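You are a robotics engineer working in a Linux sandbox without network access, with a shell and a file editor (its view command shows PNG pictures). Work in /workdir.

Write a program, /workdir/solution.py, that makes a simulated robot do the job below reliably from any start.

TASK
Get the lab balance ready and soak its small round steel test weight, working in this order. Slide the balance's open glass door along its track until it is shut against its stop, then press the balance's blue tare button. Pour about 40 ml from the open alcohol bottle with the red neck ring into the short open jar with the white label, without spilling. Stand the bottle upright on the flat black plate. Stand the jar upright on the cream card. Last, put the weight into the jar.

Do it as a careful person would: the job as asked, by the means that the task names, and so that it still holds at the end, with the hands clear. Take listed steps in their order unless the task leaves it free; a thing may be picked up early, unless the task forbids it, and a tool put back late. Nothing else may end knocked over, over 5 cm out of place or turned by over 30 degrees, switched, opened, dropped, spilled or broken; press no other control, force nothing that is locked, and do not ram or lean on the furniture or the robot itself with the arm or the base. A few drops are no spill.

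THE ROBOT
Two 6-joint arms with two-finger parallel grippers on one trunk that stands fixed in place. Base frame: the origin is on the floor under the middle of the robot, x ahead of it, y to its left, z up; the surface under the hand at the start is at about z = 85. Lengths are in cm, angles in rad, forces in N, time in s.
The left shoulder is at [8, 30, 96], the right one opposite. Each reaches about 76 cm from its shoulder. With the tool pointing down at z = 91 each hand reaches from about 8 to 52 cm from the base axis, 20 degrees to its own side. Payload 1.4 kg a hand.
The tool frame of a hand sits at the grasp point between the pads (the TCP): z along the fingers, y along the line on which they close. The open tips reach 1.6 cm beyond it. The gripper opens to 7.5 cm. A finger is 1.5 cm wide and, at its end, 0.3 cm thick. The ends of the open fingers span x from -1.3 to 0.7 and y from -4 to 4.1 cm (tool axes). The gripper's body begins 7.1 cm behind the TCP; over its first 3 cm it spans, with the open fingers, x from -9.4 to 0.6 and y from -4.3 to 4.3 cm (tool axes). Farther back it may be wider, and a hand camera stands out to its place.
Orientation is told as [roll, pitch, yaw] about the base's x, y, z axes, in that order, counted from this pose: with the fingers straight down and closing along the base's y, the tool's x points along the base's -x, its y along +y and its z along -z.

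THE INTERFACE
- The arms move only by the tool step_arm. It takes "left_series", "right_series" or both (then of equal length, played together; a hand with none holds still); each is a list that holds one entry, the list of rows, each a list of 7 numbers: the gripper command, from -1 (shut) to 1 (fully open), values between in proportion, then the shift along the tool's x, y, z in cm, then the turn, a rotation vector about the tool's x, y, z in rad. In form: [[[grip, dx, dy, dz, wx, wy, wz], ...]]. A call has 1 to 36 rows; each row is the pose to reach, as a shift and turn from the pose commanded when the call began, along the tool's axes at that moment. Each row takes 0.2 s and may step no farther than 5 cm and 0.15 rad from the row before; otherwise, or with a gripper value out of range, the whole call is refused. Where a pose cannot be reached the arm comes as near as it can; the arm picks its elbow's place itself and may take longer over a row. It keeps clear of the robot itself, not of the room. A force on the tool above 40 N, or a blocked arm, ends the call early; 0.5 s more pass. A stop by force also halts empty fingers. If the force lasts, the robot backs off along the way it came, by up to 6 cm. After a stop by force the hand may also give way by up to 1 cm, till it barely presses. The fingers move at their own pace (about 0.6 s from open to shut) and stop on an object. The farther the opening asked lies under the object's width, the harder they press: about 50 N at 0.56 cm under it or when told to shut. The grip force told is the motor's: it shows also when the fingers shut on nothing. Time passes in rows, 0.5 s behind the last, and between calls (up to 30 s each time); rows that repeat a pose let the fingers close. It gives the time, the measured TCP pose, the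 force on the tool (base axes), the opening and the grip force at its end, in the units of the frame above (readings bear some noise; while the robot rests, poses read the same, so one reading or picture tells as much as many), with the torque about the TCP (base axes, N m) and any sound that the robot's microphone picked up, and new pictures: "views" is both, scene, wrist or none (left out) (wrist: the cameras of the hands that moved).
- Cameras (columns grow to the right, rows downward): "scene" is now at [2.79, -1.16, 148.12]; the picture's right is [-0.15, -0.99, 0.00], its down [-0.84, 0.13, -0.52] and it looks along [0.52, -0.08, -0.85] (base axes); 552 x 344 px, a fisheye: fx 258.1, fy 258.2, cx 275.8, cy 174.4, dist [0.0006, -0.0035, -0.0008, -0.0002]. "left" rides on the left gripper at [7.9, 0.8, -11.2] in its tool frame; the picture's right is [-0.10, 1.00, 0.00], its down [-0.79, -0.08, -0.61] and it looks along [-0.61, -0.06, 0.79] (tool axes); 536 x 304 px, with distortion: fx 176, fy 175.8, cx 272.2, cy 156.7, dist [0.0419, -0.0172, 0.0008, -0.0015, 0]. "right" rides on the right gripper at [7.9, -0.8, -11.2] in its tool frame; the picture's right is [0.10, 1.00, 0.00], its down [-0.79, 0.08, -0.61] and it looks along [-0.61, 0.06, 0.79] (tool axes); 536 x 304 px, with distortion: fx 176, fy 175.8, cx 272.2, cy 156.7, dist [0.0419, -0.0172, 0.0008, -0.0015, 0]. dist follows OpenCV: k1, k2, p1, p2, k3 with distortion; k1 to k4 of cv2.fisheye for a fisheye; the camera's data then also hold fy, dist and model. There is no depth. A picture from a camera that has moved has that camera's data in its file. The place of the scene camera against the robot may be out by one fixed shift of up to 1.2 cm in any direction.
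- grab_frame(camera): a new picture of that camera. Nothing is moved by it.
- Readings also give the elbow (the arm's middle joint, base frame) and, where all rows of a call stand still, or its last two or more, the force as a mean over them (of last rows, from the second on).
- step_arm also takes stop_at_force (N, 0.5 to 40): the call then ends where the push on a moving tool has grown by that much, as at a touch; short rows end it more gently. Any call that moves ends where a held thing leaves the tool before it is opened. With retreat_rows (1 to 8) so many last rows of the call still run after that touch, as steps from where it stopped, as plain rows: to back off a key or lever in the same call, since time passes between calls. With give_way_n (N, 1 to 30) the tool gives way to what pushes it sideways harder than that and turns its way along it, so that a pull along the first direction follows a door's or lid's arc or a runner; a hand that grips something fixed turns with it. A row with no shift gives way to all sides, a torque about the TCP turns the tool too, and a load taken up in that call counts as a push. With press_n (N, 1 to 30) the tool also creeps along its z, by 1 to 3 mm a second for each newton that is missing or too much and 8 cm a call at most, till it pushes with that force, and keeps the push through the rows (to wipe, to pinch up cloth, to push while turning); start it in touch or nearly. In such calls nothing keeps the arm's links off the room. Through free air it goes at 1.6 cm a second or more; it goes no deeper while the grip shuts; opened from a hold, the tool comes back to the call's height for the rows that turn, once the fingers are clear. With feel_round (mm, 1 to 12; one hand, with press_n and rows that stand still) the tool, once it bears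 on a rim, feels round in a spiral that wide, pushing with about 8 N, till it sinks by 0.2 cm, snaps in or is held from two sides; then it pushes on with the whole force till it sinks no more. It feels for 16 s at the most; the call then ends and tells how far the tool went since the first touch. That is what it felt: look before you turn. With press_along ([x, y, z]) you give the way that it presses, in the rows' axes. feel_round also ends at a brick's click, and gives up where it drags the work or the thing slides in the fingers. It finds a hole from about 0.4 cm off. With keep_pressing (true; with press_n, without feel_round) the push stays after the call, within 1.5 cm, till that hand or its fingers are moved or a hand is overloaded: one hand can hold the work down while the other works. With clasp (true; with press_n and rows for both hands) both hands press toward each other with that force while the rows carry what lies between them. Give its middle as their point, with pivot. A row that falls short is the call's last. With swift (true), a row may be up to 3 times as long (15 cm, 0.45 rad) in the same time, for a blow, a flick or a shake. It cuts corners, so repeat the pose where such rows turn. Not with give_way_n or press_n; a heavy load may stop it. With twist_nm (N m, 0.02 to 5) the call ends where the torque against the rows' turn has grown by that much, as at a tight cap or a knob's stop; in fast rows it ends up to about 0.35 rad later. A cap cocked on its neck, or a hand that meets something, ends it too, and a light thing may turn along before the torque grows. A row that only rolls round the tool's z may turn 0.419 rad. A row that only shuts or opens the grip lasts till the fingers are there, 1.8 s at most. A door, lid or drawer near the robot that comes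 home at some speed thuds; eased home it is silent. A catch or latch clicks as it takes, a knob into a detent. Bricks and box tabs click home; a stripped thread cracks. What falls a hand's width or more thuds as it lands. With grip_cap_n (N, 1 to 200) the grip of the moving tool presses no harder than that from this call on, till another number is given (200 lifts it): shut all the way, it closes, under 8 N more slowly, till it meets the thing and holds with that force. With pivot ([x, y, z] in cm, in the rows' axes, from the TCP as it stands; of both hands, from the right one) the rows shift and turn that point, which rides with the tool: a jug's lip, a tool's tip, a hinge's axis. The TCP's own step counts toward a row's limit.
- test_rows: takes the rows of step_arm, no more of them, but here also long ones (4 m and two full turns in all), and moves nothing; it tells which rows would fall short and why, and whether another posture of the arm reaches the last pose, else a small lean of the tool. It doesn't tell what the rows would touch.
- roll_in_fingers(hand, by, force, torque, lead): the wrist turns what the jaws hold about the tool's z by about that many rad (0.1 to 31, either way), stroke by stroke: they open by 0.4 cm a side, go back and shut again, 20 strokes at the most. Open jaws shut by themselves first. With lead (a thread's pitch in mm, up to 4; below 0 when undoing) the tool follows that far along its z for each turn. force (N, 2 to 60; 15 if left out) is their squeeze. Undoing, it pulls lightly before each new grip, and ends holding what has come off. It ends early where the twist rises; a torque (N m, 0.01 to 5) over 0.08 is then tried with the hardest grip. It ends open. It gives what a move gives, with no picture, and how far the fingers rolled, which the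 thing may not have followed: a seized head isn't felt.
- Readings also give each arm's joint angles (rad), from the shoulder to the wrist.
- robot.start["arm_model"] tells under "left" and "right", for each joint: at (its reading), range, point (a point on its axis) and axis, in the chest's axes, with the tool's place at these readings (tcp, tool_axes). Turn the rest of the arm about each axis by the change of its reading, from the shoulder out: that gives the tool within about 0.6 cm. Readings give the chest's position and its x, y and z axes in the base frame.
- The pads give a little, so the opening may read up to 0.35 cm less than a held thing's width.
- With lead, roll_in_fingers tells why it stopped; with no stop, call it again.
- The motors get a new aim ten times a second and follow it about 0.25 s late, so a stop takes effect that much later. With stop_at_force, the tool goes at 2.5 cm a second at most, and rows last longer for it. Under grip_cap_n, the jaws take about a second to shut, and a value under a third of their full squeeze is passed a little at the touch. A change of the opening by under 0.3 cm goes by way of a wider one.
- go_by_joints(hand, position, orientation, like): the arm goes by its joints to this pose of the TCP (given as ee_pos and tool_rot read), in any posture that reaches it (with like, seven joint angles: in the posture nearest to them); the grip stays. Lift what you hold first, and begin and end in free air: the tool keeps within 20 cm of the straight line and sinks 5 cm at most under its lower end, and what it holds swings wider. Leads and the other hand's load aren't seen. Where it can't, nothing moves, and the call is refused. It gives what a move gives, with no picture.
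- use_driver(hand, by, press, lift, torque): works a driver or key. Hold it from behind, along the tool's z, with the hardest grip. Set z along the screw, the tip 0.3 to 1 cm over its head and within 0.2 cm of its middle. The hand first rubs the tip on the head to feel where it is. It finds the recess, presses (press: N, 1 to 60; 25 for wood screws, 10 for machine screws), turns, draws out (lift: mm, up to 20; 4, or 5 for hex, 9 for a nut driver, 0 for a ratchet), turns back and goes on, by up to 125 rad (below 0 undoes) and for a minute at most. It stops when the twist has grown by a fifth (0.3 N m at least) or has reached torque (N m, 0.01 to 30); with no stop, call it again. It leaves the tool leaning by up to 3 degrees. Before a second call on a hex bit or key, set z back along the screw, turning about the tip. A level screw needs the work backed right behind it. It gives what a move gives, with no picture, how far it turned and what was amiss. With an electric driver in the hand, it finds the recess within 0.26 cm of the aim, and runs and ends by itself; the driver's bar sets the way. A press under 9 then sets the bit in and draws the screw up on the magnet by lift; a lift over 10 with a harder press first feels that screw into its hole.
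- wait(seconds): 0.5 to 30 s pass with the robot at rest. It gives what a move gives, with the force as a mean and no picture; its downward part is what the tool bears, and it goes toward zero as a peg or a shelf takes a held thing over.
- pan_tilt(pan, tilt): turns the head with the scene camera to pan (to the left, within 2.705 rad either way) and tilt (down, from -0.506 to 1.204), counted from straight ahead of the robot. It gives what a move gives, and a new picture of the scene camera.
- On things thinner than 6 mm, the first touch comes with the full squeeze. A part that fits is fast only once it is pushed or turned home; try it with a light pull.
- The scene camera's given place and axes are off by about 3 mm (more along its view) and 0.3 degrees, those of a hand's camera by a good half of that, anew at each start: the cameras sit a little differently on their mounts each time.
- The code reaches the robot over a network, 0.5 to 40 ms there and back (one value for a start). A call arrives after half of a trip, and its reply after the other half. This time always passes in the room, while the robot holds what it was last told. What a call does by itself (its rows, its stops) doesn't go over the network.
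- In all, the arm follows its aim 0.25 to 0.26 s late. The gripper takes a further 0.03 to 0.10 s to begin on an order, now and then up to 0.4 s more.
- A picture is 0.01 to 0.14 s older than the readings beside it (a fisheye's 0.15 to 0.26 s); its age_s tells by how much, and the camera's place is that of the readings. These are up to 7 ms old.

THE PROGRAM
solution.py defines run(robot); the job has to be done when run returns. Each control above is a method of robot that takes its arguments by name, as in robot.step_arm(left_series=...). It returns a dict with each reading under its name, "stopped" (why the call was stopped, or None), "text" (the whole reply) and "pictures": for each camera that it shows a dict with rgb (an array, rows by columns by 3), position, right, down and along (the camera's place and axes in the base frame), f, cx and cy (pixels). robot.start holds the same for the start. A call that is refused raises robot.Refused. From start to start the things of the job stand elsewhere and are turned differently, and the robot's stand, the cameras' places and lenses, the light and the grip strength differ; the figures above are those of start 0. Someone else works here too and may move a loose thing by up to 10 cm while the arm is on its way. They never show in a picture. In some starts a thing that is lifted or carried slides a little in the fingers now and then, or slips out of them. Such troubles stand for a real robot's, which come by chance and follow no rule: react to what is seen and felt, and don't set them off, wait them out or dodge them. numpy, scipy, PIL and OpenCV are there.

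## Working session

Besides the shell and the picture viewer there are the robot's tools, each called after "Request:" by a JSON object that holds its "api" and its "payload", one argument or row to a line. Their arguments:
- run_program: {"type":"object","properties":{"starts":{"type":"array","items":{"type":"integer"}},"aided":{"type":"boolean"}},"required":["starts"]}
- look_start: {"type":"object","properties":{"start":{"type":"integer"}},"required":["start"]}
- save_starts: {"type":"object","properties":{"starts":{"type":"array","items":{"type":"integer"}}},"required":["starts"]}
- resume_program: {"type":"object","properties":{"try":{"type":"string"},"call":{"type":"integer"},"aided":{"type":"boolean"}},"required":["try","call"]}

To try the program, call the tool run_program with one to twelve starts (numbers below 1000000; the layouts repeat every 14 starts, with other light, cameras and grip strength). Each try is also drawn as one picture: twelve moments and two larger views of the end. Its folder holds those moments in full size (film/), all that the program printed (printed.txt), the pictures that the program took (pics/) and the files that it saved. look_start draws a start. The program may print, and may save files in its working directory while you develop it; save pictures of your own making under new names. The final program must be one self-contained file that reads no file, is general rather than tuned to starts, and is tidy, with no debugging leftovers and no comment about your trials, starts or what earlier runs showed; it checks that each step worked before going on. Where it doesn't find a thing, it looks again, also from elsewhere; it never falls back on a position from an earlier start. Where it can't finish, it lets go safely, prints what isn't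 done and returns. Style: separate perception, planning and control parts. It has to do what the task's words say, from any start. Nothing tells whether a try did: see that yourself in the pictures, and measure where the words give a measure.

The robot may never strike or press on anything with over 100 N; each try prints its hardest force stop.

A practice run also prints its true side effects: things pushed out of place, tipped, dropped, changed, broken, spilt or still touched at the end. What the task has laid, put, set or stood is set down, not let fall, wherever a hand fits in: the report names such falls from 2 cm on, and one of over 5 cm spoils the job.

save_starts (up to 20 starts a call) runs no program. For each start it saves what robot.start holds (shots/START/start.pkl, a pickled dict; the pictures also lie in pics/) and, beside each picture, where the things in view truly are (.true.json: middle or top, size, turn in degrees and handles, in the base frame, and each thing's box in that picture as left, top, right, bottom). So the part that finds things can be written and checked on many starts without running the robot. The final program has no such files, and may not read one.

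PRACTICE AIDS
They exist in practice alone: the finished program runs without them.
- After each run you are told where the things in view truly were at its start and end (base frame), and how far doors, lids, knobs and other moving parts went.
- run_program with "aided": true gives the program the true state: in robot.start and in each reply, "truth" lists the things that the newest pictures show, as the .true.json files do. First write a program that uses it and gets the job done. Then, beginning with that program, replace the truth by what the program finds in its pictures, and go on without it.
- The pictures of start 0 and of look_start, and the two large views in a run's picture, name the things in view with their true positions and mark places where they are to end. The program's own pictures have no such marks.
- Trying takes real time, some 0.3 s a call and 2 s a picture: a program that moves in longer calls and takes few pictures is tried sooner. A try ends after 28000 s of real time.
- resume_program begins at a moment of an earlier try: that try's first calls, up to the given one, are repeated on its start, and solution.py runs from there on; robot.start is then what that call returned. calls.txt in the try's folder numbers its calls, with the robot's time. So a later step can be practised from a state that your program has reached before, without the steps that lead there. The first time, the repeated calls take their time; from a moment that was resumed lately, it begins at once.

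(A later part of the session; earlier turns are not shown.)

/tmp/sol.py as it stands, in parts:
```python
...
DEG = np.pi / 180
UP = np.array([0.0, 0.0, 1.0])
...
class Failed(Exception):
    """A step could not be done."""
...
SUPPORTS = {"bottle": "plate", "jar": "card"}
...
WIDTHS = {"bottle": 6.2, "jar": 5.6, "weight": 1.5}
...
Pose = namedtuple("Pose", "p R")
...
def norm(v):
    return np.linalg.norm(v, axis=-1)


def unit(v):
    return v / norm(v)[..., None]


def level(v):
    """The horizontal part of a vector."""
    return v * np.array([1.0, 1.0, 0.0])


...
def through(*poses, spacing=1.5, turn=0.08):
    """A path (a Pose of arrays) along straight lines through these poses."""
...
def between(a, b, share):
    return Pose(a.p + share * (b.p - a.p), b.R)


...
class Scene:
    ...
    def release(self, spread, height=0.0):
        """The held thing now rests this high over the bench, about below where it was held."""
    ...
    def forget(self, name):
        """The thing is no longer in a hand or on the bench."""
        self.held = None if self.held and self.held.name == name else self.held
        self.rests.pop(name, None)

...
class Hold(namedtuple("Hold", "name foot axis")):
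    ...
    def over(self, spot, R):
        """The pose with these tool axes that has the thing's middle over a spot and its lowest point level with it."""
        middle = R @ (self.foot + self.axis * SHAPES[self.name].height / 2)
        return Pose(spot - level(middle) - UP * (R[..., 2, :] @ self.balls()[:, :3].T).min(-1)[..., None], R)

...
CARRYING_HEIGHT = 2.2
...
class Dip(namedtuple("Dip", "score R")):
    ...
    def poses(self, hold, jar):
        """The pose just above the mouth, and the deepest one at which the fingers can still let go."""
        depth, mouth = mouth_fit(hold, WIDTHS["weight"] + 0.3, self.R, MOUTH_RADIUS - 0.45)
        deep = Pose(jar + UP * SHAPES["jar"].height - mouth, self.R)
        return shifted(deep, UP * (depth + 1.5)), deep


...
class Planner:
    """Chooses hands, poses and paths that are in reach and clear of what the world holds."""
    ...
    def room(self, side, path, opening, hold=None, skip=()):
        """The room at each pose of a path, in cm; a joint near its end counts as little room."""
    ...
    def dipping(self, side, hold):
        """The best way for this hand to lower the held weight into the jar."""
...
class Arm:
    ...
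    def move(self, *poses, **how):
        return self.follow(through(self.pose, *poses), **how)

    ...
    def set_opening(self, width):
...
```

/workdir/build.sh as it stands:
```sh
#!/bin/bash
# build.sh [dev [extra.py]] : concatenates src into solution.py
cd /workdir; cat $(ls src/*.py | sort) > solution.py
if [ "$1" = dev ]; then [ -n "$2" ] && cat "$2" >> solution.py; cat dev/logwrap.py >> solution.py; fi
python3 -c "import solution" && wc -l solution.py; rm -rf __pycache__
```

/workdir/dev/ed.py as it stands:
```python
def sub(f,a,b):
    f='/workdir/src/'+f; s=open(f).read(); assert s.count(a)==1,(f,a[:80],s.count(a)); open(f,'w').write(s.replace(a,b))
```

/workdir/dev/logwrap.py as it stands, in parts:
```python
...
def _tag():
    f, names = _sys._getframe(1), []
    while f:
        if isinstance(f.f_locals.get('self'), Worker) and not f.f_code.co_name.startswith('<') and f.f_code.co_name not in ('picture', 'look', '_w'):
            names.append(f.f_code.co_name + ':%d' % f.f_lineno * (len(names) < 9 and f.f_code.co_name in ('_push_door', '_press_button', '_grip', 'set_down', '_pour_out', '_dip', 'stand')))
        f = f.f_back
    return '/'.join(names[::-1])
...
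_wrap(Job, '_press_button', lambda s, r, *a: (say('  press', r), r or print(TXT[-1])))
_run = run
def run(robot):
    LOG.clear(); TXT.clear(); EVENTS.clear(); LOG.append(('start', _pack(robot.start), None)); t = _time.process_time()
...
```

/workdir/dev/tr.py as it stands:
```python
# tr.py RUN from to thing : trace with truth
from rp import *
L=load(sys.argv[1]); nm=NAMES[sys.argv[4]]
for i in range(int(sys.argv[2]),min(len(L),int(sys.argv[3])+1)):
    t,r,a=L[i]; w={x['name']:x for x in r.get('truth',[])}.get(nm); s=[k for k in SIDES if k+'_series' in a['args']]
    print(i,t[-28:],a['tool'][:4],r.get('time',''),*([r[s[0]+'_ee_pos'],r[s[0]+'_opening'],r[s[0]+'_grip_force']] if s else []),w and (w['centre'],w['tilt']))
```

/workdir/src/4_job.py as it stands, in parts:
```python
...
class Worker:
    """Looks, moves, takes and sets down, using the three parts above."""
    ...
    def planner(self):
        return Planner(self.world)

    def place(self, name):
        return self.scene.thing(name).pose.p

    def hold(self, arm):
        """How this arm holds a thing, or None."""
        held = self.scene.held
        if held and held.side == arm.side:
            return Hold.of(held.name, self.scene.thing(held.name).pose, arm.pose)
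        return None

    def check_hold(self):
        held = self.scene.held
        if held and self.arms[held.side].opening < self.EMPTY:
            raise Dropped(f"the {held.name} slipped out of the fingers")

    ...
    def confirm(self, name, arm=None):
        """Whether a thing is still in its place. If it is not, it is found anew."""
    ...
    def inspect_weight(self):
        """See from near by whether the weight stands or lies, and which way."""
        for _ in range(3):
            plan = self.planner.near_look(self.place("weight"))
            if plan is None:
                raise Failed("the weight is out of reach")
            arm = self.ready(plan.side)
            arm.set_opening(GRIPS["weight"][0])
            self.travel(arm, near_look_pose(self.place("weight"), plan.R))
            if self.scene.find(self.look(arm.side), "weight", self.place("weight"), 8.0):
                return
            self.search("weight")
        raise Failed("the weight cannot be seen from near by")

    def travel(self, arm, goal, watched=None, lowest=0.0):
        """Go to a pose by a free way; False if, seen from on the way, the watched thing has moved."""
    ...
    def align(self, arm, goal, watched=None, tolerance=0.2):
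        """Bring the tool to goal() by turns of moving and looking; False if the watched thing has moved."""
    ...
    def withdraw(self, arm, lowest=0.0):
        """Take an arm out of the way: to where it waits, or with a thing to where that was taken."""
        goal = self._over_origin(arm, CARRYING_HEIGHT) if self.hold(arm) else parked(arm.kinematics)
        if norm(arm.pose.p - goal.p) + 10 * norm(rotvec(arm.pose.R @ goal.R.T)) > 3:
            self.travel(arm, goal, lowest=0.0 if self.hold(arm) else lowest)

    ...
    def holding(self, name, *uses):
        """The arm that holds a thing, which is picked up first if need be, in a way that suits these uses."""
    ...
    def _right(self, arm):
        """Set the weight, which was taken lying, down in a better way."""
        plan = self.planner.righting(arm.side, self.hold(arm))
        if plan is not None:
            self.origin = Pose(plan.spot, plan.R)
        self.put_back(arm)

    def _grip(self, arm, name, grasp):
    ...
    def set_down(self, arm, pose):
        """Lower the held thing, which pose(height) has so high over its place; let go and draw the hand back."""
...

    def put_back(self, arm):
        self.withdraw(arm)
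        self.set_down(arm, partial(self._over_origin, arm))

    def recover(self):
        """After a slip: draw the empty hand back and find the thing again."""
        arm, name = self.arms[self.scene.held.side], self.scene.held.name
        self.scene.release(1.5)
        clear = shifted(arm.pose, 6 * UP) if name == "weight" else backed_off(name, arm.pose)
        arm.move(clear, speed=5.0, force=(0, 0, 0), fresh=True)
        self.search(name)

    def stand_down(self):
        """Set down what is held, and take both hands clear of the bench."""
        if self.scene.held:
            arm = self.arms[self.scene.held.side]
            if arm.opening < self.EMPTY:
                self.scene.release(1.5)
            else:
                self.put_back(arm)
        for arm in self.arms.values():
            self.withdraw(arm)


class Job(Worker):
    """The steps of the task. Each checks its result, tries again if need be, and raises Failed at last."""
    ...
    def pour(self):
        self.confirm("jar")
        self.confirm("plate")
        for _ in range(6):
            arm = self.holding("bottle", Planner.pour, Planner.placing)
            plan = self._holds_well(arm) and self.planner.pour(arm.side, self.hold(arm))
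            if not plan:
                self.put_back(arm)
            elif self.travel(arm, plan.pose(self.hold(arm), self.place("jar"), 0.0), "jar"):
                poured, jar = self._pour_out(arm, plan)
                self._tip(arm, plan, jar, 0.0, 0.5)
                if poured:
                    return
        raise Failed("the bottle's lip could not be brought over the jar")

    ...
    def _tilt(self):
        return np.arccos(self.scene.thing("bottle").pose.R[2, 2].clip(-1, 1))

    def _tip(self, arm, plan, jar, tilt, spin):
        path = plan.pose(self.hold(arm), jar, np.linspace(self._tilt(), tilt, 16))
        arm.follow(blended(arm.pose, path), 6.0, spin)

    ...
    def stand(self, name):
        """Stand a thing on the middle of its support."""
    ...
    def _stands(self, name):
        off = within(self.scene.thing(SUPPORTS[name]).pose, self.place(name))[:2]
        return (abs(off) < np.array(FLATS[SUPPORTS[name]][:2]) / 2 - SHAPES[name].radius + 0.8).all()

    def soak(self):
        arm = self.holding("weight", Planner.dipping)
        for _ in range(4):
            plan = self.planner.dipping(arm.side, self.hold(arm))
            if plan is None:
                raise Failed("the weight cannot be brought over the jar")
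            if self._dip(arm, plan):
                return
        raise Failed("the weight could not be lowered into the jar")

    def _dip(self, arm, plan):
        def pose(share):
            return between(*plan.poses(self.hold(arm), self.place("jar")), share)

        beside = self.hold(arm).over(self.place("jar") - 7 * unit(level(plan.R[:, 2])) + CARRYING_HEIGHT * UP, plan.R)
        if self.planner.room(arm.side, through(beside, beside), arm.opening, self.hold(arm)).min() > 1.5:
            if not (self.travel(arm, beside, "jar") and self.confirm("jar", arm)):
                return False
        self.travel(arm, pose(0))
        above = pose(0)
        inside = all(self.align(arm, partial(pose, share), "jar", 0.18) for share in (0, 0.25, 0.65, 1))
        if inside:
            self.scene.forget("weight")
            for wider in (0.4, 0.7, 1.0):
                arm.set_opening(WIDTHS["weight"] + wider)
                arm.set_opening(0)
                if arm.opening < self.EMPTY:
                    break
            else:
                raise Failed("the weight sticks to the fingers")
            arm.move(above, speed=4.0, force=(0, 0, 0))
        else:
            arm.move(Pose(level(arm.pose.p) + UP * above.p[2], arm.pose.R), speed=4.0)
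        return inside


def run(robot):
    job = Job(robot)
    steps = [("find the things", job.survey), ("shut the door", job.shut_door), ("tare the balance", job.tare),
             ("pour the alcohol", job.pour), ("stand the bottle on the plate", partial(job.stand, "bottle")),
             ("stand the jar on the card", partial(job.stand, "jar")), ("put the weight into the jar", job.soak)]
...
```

```bash
cd /workdir/dev && python3 - <<'E'
from ed import sub
sub('4_job.py','''        arm.move(clear, speed=5.0, force=(0, 0, 0), fresh=True)
''','''        for _ in range(3):
            if arm.move(clear, speed=5.0, force=(0, 0, 0), fresh=True):
                break
''')
sub('4_job.py','''                self._tip(arm, plan, jar, 0.0, 0.5)
''','''                if self._tilt() > 10 * DEG:
                    self._tip(arm, plan, jar, 0.0, 0.5)
''')
s=open('/workdir/src/4_job.py').read()
a=s.index('    def soak(self):')
s=s[:a]+'''    def soak(self):
        for _ in range(5):
            if not self._stands("jar"):
                self.empty_hands()
                self.stand("jar")
            arm = self.holding("weight", Planner.dipping)
            plan = self.planner.dipping(arm.side, self.hold(arm))
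            if plan is None:
                self.empty_hands()
            elif self._dip(arm, plan):
                return
        raise Failed("the weight could not be lowered into the jar")

    def _dip(self, arm, plan):
        """Carry the weight low to the jar, lift it over the rim, lower it as far as the fingers fit, and let go."""
        def pose(share):
            return between(*plan.poses(self.hold(arm), self.place("jar")), share)

        beside = self.hold(arm).over(self.place("jar") - 7 * unit(level(plan.R[:, 2])) + CARRYING_HEIGHT * UP, plan.R)
        if self.planner.room(arm.side, through(beside, beside), arm.opening, self.hold(arm)).min() > 1.5:
            if not (self.travel(arm, beside, "jar") and self.confirm("jar", arm)):
                return False
        self.travel(arm, pose(0))
        above = pose(0)
        try:
            inside = all(self.align(arm, partial(pose, share), "jar", 0.18) for share in (0, 0.25, 0.65, 1))
        except Dropped:
            # From over the mouth, it can only have fallen into the jar.
            inside = norm(level(self.place("weight") - self.place("jar"))) < 1
            if not inside:
                raise
        if inside:
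            self._let_go_in_jar(arm)
        if norm(level(arm.pose.p - above.p)) < 3:
            arm.move(Pose(level(arm.pose.p) + UP * above.p[2], arm.pose.R), speed=4.0)
        return inside

    def _let_go_in_jar(self, arm):
        """Open no wider than needed and shut again, so that the fingers do not catch in the mouth."""
        self.scene.forget("weight")
        for wider in (0.4, 0.7, 1.0):
            arm.set_opening(WIDTHS["weight"] + wider)
            arm.set_opening(0)
            if arm.opening < self.EMPTY:
                return
        raise Failed("the weight sticks to the fingers")

    def review(self):
        """With the hands clear, see that the bottle and the jar are still where they belong."""
        self.stand_down()
        for name in SUPPORTS:
            self.confirm(name)
            if not self._stands(name):
                self.stand(name)


def run(robot):
    job = Job(robot)
    steps = [("find the things", job.survey), ("shut the door", job.shut_door), ("tare the balance", job.tare),
             ("pour the alcohol", job.pour), ("stand the bottle on the plate", partial(job.stand, "bottle")),
             ("stand the jar on the card", partial(job.stand, "jar")), ("put the weight into the jar", job.soak),
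             ("check the result", job.review)]
    try:
        while steps:
            job.persist(steps[0][1])
            steps.pop(0)
    except Exception as failure:
        print(f"Stopped, as {failure}. Not done: {'; '.join(name for name, _ in steps)}.")
    try:
        job.persist(job.stand_down)
    except Exception as failure:
        print(f"The hands may not be clear, as {failure}.")
'''
open('/workdir/src/4_job.py','w').write(s)
sub('4_job.py','''    def stand_down(self):
        """Set down what is held, and take both hands clear of the bench."""
        if self.scene.held:
            arm = self.arms[self.scene.held.side]
            if arm.opening < self.EMPTY:
                self.scene.release(1.5)
            else:
                self.put_back(arm)
        for arm in self.arms.values():
            self.withdraw(arm)
''','''    def persist(self, step):
        """Do a step, beginning it anew after each slip."""
        for _ in range(5):
            try:
                return step()
            except Dropped:
                self.recover()
        raise Failed("things keep slipping out of the fingers")

    def stand_down(self):
        """Set down what is held, and take both hands clear of the bench."""
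        self.empty_hands()
        for arm in self.arms.values():
            self.withdraw(arm)
''')
sub('4_job.py','''    def put_back(self, arm):
        self.withdraw(arm)
        self.set_down(arm, partial(self._over_origin, arm))
''','''    def empty_hands(self):
        """Put what is held back where it was taken."""
        self.check_hold()
        if self.scene.held:
            arm = self.arms[self.scene.held.side]
            self.withdraw(arm)
            self.set_down(arm, partial(self._over_origin, arm))
''')
sub('4_job.py','''            self.origin = Pose(plan.spot, plan.R)
        self.put_back(arm)
''','''            self.origin = Pose(plan.spot, plan.R)
        self.empty_hands()
''')
sub('4_job.py','''            if not plan:
                self.put_back(arm)
''','''            if not plan:
                self.empty_hands()
''')
s=open('logwrap.py').read()
s=s.replace("_run = run\n","""_persist = Worker.persist
def _p(self, step):
    try: return _persist(self, step)
    except Failed: raise
    except Exception: print(_tb.format_exc()[-1000:]); raise
Worker.persist = _p
_run = run
""").replace("not in ('picture', 'look', '_w')","not in ('picture', 'look', '_w', '_p', 'persist')")
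open('logwrap.py','w').write(s)
E
cd ..; grep -n put_back src/*; ./build.sh dev
```

```text
2399 solution.py
```

Request:
{"api": "run_program", "payload": {
  "starts": [1,4,12,13,11,14],
  "aided": true
}}

```text
start 1: the program ran to its end; ended at 372 s after 223 calls; force stops 0; side effects: none; picture: runs/020_start1/film.png
truly, at the start (base frame, cm): lab balance side door middle [75.1, -4.1, 104.2], slid to 10.8 (shut 0.0, open 10.8); alcohol bottle middle [66.4, -15.8, 91.4], turned 99.0 degrees; nozzle tip jar middle [58.0, 14.0, 89.4], turned -90.0 degrees; black shim plate middle [51.9, -16.8, 85.1], turned -112.0 degrees; lot card middle [48.7, 9.3, 85.0], turned -80.0 degrees; test weight middle [50.7, 29.8, 86.8], turned -45.0 degrees; lab beaker middle [61.0, -30.0, 89.7], turned -90.0 degrees; nozzle tip middle [55.0, -48.0, 86.5], turned -90.0 degrees; nozzle tip middle [55.0, -51.0, 86.5], turned -90.0 degrees; sponge middle [66.0, -46.0, 86.6]; curing box cord middle [75.8, 39.4, 85.8]; pre-inked stamp middle [55.0, 65.0, 88.7], turned -90.0 degrees; curing box plug middle [80.8, 35.0, 90.2], turned -90.0 degrees; lid middle [80.0, -30.0, 85.8], turned -90.0 degrees; balance pan middle [78.6, 10.2, 94.3], turned -150.0 degrees
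truly, at the end (base frame, cm): lab balance side door middle [69.7, 5.2, 104.2], slid to 0.0 (shut 0.0, open 10.8); lab balance tare button middle [67.4, 17.6, 91.1], slid to -0.0 (shut 0.0, open 0.2); alcohol bottle middle [52.1, -16.9, 91.7], turned 95.0 degrees; nozzle tip jar middle [48.7, 9.3, 89.4], turned -89.0 degrees; black shim plate middle [51.9, -16.8, 85.1], turned -112.0 degrees; lot card middle [48.7, 9.3, 85.0], turned -80.0 degrees; test weight middle [48.7, 9.3, 87.2], turned -53.0 degrees; nozzle tip middle [55.0, -51.0, 86.5], turned -90.0 degrees; nozzle tip middle [55.0, -48.0, 86.5], turned -90.0 degrees; nozzle tip middle [55.0, -45.0, 86.5], turned -90.0 degrees; nozzle tip middle [55.0, -42.0, 86.5], turned -90.0 degrees; pre-inked stamp middle [55.0, 65.0, 88.7], turned -90.0 degrees
truly, parts that move: lab balance side door slides from 0 (shut) to 108 (open) mm: 108 at the start, -0 to 108 on the way, 0 at the end; white print button slides from 0 (shut) to 4 (open) mm: -0 at the start, -0 to -0 on the way, -0 at the end; printer power switch turns from 0 (shut) to 90 (open) degrees: 90 at the start, 90 to 90 on the way, 90 at the end; lab balance tare button slides from 0 (shut) to 2 (open) mm: -0 at the start, -0 to 2 on the way, -0 at the end; purple start button slides from 0 (shut) to 4 (open) mm: -0 at the start, -0 to -0 on the way, -0 at the end; curing box drawer slides from 0 (shut) to 160 (open) mm: 0 at the start, 0 to 0 on the way, 0 at the end
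109   POUR (True, array([58.32, 13.85, 85.  ])) 0.67 24.9 -40.1 3.3 tilt 81.77
171   find weight scene True [50.82 29.61 85.  ] [49.07 22.88 85.  ] 0.0 [0.77 1.  ]
173   INSPECT False [49.03 22.93 -0.54] [([49.0, 23.1, 86.8], -37.0, 0)]
calls 223 pics 82 cpu 84

start 4: the program ran to its end; ended at 310 s after 182 calls; force stops 0; side effects: none; picture: runs/020_start4/film.png
truly, at the start (base frame, cm): lab balance side door middle [75.1, 5.9, 104.2], slid to 10.8 (shut 0.0, open 10.8); alcohol bottle middle [63.8, -10.8, 91.4], turned -30.0 degrees; nozzle tip jar middle [50.5, 32.3, 89.4], turned -52.0 degrees; black shim plate middle [56.5, -4.2, 85.1], turned -155.0 degrees; lot card middle [50.4, 7.2, 85.0], turned 175.0 degrees; nozzle tip middle [55.0, -32.0, 86.5], turned -90.0 degrees; nozzle tip middle [55.0, -35.0, 86.5], turned -90.0 degrees; nozzle tip middle [55.0, -38.0, 86.5], turned -90.0 degrees; nozzle tip middle [55.0, -41.0, 86.5], turned -90.0 degrees; lab beaker middle [61.0, -20.0, 89.7], turned -90.0 degrees; sponge middle [66.0, -36.0, 86.6]; lid middle [80.0, -20.0, 85.8], turned -90.0 degrees; degreaser spray bottle middle [82.0, -42.0, 96.2], turned 110.0 degrees
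truly, at the end (base frame, cm): lab balance side door middle [69.7, 15.2, 104.2], slid to 0.0 (shut 0.0, open 10.8); lab balance tare button middle [67.4, 27.6, 91.1], slid to -0.0 (shut 0.0, open 0.2); alcohol bottle middle [56.9, -4.6, 91.7], turned -28.0 degrees; nozzle tip jar middle [50.3, 7.2, 89.4], turned -82.0 degrees; black shim plate middle [56.5, -4.2, 85.1], turned -155.0 degrees; lot card middle [50.4, 7.2, 85.0], turned 175.0 degrees; test weight middle [50.2, 7.3, 87.2], turned -131.0 degrees; nozzle tip middle [55.0, -41.0, 86.5], turned -90.0 degrees; nozzle tip middle [55.0, -38.0, 86.5], turned -90.0 degrees; nozzle tip middle [55.0, -35.0, 86.5], turned -90.0 degrees
truly, parts that move: lab balance side door slides from 0 (shut) to 108 (open) mm: 108 at the start, -0 to 108 on the way, 0 at the end; lab balance tare button slides from 0 (shut) to 2 (open) mm: -0 at the start, -0 to 2 on the way, -0 at the end; white print button slides from 0 (shut) to 4 (open) mm: -0 at the start, -0 to -0 on the way, -0 at the end; printer power switch turns from 0 (shut) to 90 (open) degrees: 90 at the start, 90 to 90 on the way, 90 at the end; curing box drawer slides from 0 (shut) to 160 (open) mm: 0 at the start, 0 to 0 on the way, 0 at the end; purple start button slides from 0 (shut) to 4 (open) mm: -0 at the start, -0 to -0 on the way, -0 at the end
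 23 !! shut_door/_push_door:2099 None ['heard: thud']
 83   POUR (True, array([50.77, 32.44, 85.  ])) 2.25 3.19 48.19 2.3 tilt 81.72
calls 182 pics 72 cpu 76

start 12: the program ran to its end; ended at 380 s after 220 calls; force stops 0; side effects: none; picture: runs/020_start12/film.png
truly, at the start (base frame, cm): lab balance side door middle [80.1, -9.1, 104.2], slid to 10.8 (shut 0.0, open 10.8); lab balance tare button middle [72.4, 12.6, 91.1], slid to -0.0 (shut 0.0, open 0.2); alcohol bottle middle [71.2, -21.9, 91.4], turned 10.0 degrees; nozzle tip jar middle [55.4, 14.3, 89.4], turned -89.0 degrees; black shim plate middle [57.9, -22.6, 85.1], turned 172.0 degrees; lot card middle [58.4, -2.8, 85.0], turned -107.0 degrees; test weight middle [61.5, 26.0, 86.8], turned 177.0 degrees; lab beaker middle [66.0, -35.0, 89.7], turned -90.0 degrees; nozzle tip middle [60.0, -50.0, 86.5], turned -90.0 degrees; nozzle tip middle [60.0, -53.0, 86.5], turned -90.0 degrees; nozzle tip middle [60.0, -56.0, 86.5], turned -90.0 degrees; pre-inked stamp middle [60.0, 60.0, 88.7], turned -90.0 degrees; sponge middle [71.0, -51.0, 86.6]; curing box cord middle [80.8, 34.4, 85.8]
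truly, at the end (base frame, cm): lab balance side door middle [74.7, 0.2, 104.2], slid to 0.0 (shut 0.0, open 10.8); lab balance tare button middle [72.4, 12.6, 91.1], slid to -0.0 (shut 0.0, open 0.2); alcohol bottle middle [58.4, -22.7, 91.7], turned 11.0 degrees; nozzle tip jar middle [58.4, -2.8, 89.4], turned -104.0 degrees; black shim plate middle [57.9, -22.6, 85.1], turned 172.0 degrees; lot card middle [58.4, -2.8, 85.0], turned -107.0 degrees; test weight middle [58.5, -2.9, 87.2], turned 149.0 degrees; nozzle tip middle [60.0, -50.0, 86.5], turned -90.0 degrees; nozzle tip middle [60.0, -53.0, 86.5], turned -90.0 degrees
truly, parts that move: lab balance side door slides from 0 (shut) to 108 (open) mm: 108 at the start, -0 to 108 on the way, 0 at the end; lab balance tare button slides from 0 (shut) to 2 (open) mm: -0 at the start, -0 to 2 on the way, -0 at the end; printer power switch turns from 0 (shut) to 90 (open) degrees: 90 at the start, 90 to 90 on the way, 90 at the end; white print button slides from 0 (shut) to 4 (open) mm: -0 at the start, -0 to -0 on the way, -0 at the end; purple start button slides from 0 (shut) to 4 (open) mm: -0 at the start, -0 to -0 on the way, -0 at the end; curing box drawer slides from 0 (shut) to 160 (open) mm: 0 at the start, 0 to 0 on the way, 0 at the end; curing time dial turns from 0 (shut) to 180 (open) degrees: 0 at the start, 0 to 0 on the way, 0 at the end
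118   POUR (True, array([55.71, 14.46, 85.  ])) 1.05 26.77 -38.23 3.3 tilt 81.84
calls 220 pics 81 cpu 86

start 13: the program ran to its end; ended at 105 s after 49 calls; force stops 0; side effects: none; picture: runs/020_start13/film.png
truly, at the start (base frame, cm): lab balance side door middle [57.3, -56.0, 104.2], slid to 10.8 (shut 0.0, open 10.8); alcohol bottle middle [43.6, -53.7, 91.4], turned -134.0 degrees; nozzle tip jar middle [53.8, -30.8, 89.4], turned 108.0 degrees; black shim plate middle [32.3, -49.3, 85.1], turned 0.0 degrees; lot card middle [40.2, -39.8, 85.0], turned 173.0 degrees; test weight middle [63.4, -10.3, 86.8], turned -179.0 degrees; balance pan middle [69.8, -48.3, 94.3], turned 165.0 degrees; lab beaker middle [29.0, -64.3, 89.7], turned -135.0 degrees; lab balance middle [70.5, -45.8, 100.5], turned 165.0 degrees
truly, at the end (base frame, cm): lab balance side door middle [60.1, -45.6, 104.2], slid to 0.01 (shut 0.0, open 10.8); lab balance tare button middle [67.1, -35.2, 91.1], slid to -0.0 (shut 0.0, open 0.2); alcohol bottle middle [43.6, -53.7, 91.4], turned -134.0 degrees; nozzle tip jar middle [53.8, -30.8, 89.4], turned 108.0 degrees; black shim plate middle [32.3, -49.3, 85.1], turned 0.0 degrees; test weight middle [63.4, -10.3, 86.8], turned -179.0 degrees; balance pan middle [69.8, -48.4, 94.3], turned 165.0 degrees; lab balance middle [70.5, -45.8, 100.5], turned 165.0 degrees; curing box plug middle [89.0, -32.4, 90.2], turned -135.0 degrees; curing box cord middle [88.6, -25.7, 85.8]; printer power switch middle [61.5, -69.3, 97.0], turned to 90.0 degrees (shut 0.0, open 90.0); white print button middle [54.8, -71.1, 96.6], slid to -0.0 (shut 0.0, open 0.4); label printer middle [57.8, -71.2, 90.5], turned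 -135.0 degrees; curing box drawer middle [104.4, -13.8, 88.2], slid to 0.0 (shut 0.0, open 16.0)
truly, parts that move: lab balance side door slides from 0 (shut) to 108 (open) mm: 108 at the start, -0 to 108 on the way, 0.1 at the end; white print button slides from 0 (shut) to 4 (open) mm: -0 at the start, -0 to -0 on the way, -0 at the end; printer power switch turns from 0 (shut) to 90 (open) degrees: 90 at the start, 90 to 90 on the way, 90 at the end; lab balance tare button slides from 0 (shut) to 2 (open) mm: -0 at the start, -0 to 2 on the way, -0 at the end; curing box drawer slides from 0 (shut) to 160 (open) mm: 0 at the start, 0 to 0 on the way, 0 at the end
Stopped, as there is no free way for the right hand. Not done: pour the alcohol; stand the bottle on the plate; stand the jar on the card; put the weight into the jar; check the result.
The hands may not be clear, as there is no free way for the right hand.
calls 49 pics 18 cpu 34

start 11: the program ran to its end; ended at 358 s after 213 calls; force stops 0; side effects: none; picture: runs/020_start11/film.png
truly, at the start (base frame, cm): lab balance side door middle [75.1, 5.9, 104.2], slid to 10.8 (shut 0.0, open 10.8); alcohol bottle middle [66.1, -10.3, 91.4], turned 131.0 degrees; nozzle tip jar middle [51.0, 25.3, 89.4], turned 151.0 degrees; black shim plate middle [49.0, -12.5, 85.1], turned -36.0 degrees; lot card middle [52.2, 9.5, 85.0], turned 175.0 degrees; test weight middle [50.8, 46.0, 86.8], turned 51.0 degrees; nozzle tip middle [55.0, -32.0, 86.5], turned -90.0 degrees; nozzle tip middle [55.0, -35.0, 86.5], turned -90.0 degrees; nozzle tip middle [55.0, -38.0, 86.5], turned -90.0 degrees; nozzle tip middle [55.0, -41.0, 86.5], turned -90.0 degrees; lab beaker middle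 [61.0, -20.0, 89.7], turned -90.0 degrees; sponge middle [66.0, -36.0, 86.6]; lid middle [80.0, -20.0, 85.8], turned -90.0 degrees; degreaser spray bottle middle [82.0, -42.0, 96.2], turned 110.0 degrees
truly, at the end (base frame, cm): lab balance side door middle [69.7, 15.2, 104.2], slid to 0.0 (shut 0.0, open 10.8); lab balance tare button middle [67.4, 27.6, 91.1], slid to -0.0 (shut 0.0, open 0.2); alcohol bottle middle [49.2, -12.8, 91.7], turned 120.0 degrees; nozzle tip jar middle [52.2, 9.7, 89.4], turned 134.0 degrees; black shim plate middle [49.0, -12.5, 85.1], turned -36.0 degrees; lot card middle [52.2, 9.5, 85.0], turned 175.0 degrees; test weight middle [52.2, 9.6, 87.2], turned 12.0 degrees; nozzle tip middle [55.0, -41.0, 86.5], turned -90.0 degrees; nozzle tip middle [55.0, -38.0, 86.5], turned -90.0 degrees; nozzle tip middle [55.0, -35.0, 86.5], turned -90.0 degrees; nozzle tip middle [55.0, -32.0, 86.5], turned -90.0 degrees
truly, parts that move: lab balance side door slides from 0 (shut) to 108 (open) mm: 108 at the start, -0 to 108 on the way, 0 at the end; lab balance tare button slides from 0 (shut) to 2 (open) mm: -0 at the start, -0 to 2 on the way, -0 at the end; printer power switch turns from 0 (shut) to 90 (open) degrees: 90 at the start, 90 to 90 on the way, 90 at the end; white print button slides from 0 (shut) to 4 (open) mm: -0 at the start, -0 to -0 on the way, -0 at the end; curing box drawer slides from 0 (shut) to 160 (open) mm: 0 at the start, 0 to 0 on the way, 0 at the end; curing time dial turns from 0 (shut) to 180 (open) degrees: 0 at the start, 0 to 0 on the way, 0 at the end
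111   POUR (True, array([51.08, 25.29, 85.  ])) 2.0 -5.96 -50.96 2.8 tilt 81.66
175   find weight scene True [50.88 45.99 85.  ] [54.99 41.82 85.  ] 0.0 [0.76 1.  ]
177   INSPECT False [55.06 41.74 -0.74] [([55.0, 41.8, 86.8], 49.0, 0)]
calls 213 pics 81 cpu 83

start 14: the program ran to its end; ended at 402 s after 230 calls; force stops 0; side effects: none; picture: runs/020_start14/film.png
truly, at the start (base frame, cm): lab balance side door middle [70.1, 0.9, 104.2], slid to 10.8 (shut 0.0, open 10.8); alcohol bottle middle [55.9, -15.9, 91.4], turned 14.0 degrees; nozzle tip jar middle [49.6, 17.3, 89.4], turned -38.0 degrees; black shim plate middle [48.3, -8.5, 85.1], turned -114.0 degrees; lot card middle [45.3, 6.9, 85.0], turned -70.0 degrees; test weight middle [43.1, 34.9, 86.8], turned 108.0 degrees; lab beaker middle [56.0, -25.0, 89.7], turned -90.0 degrees; nozzle tip middle [50.0, -46.0, 86.5], turned -90.0 degrees; sponge middle [61.0, -41.0, 86.6]; curing box cord middle [70.8, 44.4, 85.8]; lid middle [75.0, -25.0, 85.8], turned -90.0 degrees; curing box plug middle [75.8, 40.0, 90.2], turned -90.0 degrees; balance pan middle [73.6, 15.2, 94.3], turned -150.0 degrees; lab balance middle [72.3, 17.5, 100.5], turned -150.0 degrees; degreaser spray bottle middle [77.0, -47.0, 96.2], turned 110.0 degrees; pre-inked stamp middle [50.0, 70.0, 88.7], turned -90.0 degrees
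truly, at the end (base frame, cm): lab balance side door middle [64.7, 10.2, 104.2], slid to 0.0 (shut 0.0, open 10.8); lab balance tare button middle [62.4, 22.6, 91.1], slid to -0.0 (shut 0.0, open 0.2); alcohol bottle middle [48.4, -9.3, 91.7], turned 24.0 degrees; nozzle tip jar middle [45.2, 7.0, 89.4], turned -60.0 degrees; black shim plate middle [48.3, -8.5, 85.1], turned -114.0 degrees; lot card middle [45.3, 6.9, 85.0], turned -70.0 degrees; test weight middle [45.4, 7.0, 87.2], turned 133.0 degrees; nozzle tip middle [50.0, -46.0, 86.5], turned -90.0 degrees; nozzle tip middle [50.0, -43.0, 86.5], turned -90.0 degrees; nozzle tip middle [50.0, -40.0, 86.5], turned -90.0 degrees; nozzle tip middle [50.0, -37.0, 86.5], turned -90.0 degrees; pre-inked stamp middle [50.0, 70.0, 88.7], turned -90.0 degrees
truly, parts that move: lab balance side door slides from 0 (shut) to 108 (open) mm: 108 at the start, -0 to 108 on the way, 0 at the end; white print button slides from 0 (shut) to 4 (open) mm: -0 at the start, -0 to -0 on the way, -0 at the end; printer power switch turns from 0 (shut) to 90 (open) degrees: 90 at the start, 90 to 90 on the way, 90 at the end; lab balance tare button slides from 0 (shut) to 2 (open) mm: -0 at the start, -0 to 2 on the way, -0 at the end; purple start button slides from 0 (shut) to 4 (open) mm: -0 at the start, -0 to -0 on the way, -0 at the end; curing box drawer slides from 0 (shut) to 160 (open) mm: 0 at the start, 0 to 0 on the way, 0 at the end
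 46   find jar scene True [49.87 17.14 85.  ] [47.58 22.45 85.  ] 0.0 [0.74 1.  ]
 77   find weight scene True [43.13 34.86 85.  ] [42.21 32.17 85.  ] 0.0 [0.66 1.  ]
 85   POUR (True, array([47.33, 22.43, 85.  ])) 2.25 -10.27 34.73 2.3 tilt 81.95
139   find weight left True [42.25 32.47 85.  ] [43.22 35.16 85.  ] 0.0 [0.86 1.  ]
141   INSPECT False [43.2  35.1  -0.19] [([43.1, 34.9, 86.8], 108.0, 0)]
154 !! soak/_dip:2238/travel stopped in row 10 (left hand): the held thing left the tool; the commanded pose is now the measured one ['stopped in row 10 (left hand): the held thing left the tool; the 
158   find weight scene True [42.97 18.02 85.  ] [40.75 19.99 86.2 ] 1.2 [0.69 1.  ]
recovered
161   find weight left True [41.03 20.33 86.2 ] [42.64 22.42 86.2 ] 1.2 [0.76 1.  ]
161   INSPECT True [ 41.77  21.19 234.59] [([41.5, 20.9, 86.2], 145.0, 90)]
189   INSPECT False [44.95 26.04 -1.73] [([44.7, 26.0, 86.8], 157.0, 0)]
calls 230 pics 90 cpu 103
```

```bash
cd /workdir; ls; wc -l src/*; ls runs 2>/dev/null | tail -20
```

```text
build.sh
dev
pics
runs
shots
solution.py
src
start0
tab.py
   201 src/0_base.py
    51 src/1a_camera.py
   124 src/1b_bodies.py
   168 src/1c_edges.py
    75 src/1d_belief.py
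   175 src/1e_colours.py
   327 src/1f_scene.py
   182 src/2a_model.py
   329 src/2b_plan.py
   141 src/3_control.py
   516 src/4_job.py
  2289 total
013_start3
013_start5
013_start6
013_start7
013_start9
014_start11
014_start3
014_start9
015_start11
016_start3
017_start3
018_start9
019_start11
019_start3
020_start1
020_start11
020_start12
020_start13
020_start14
020_start4
```

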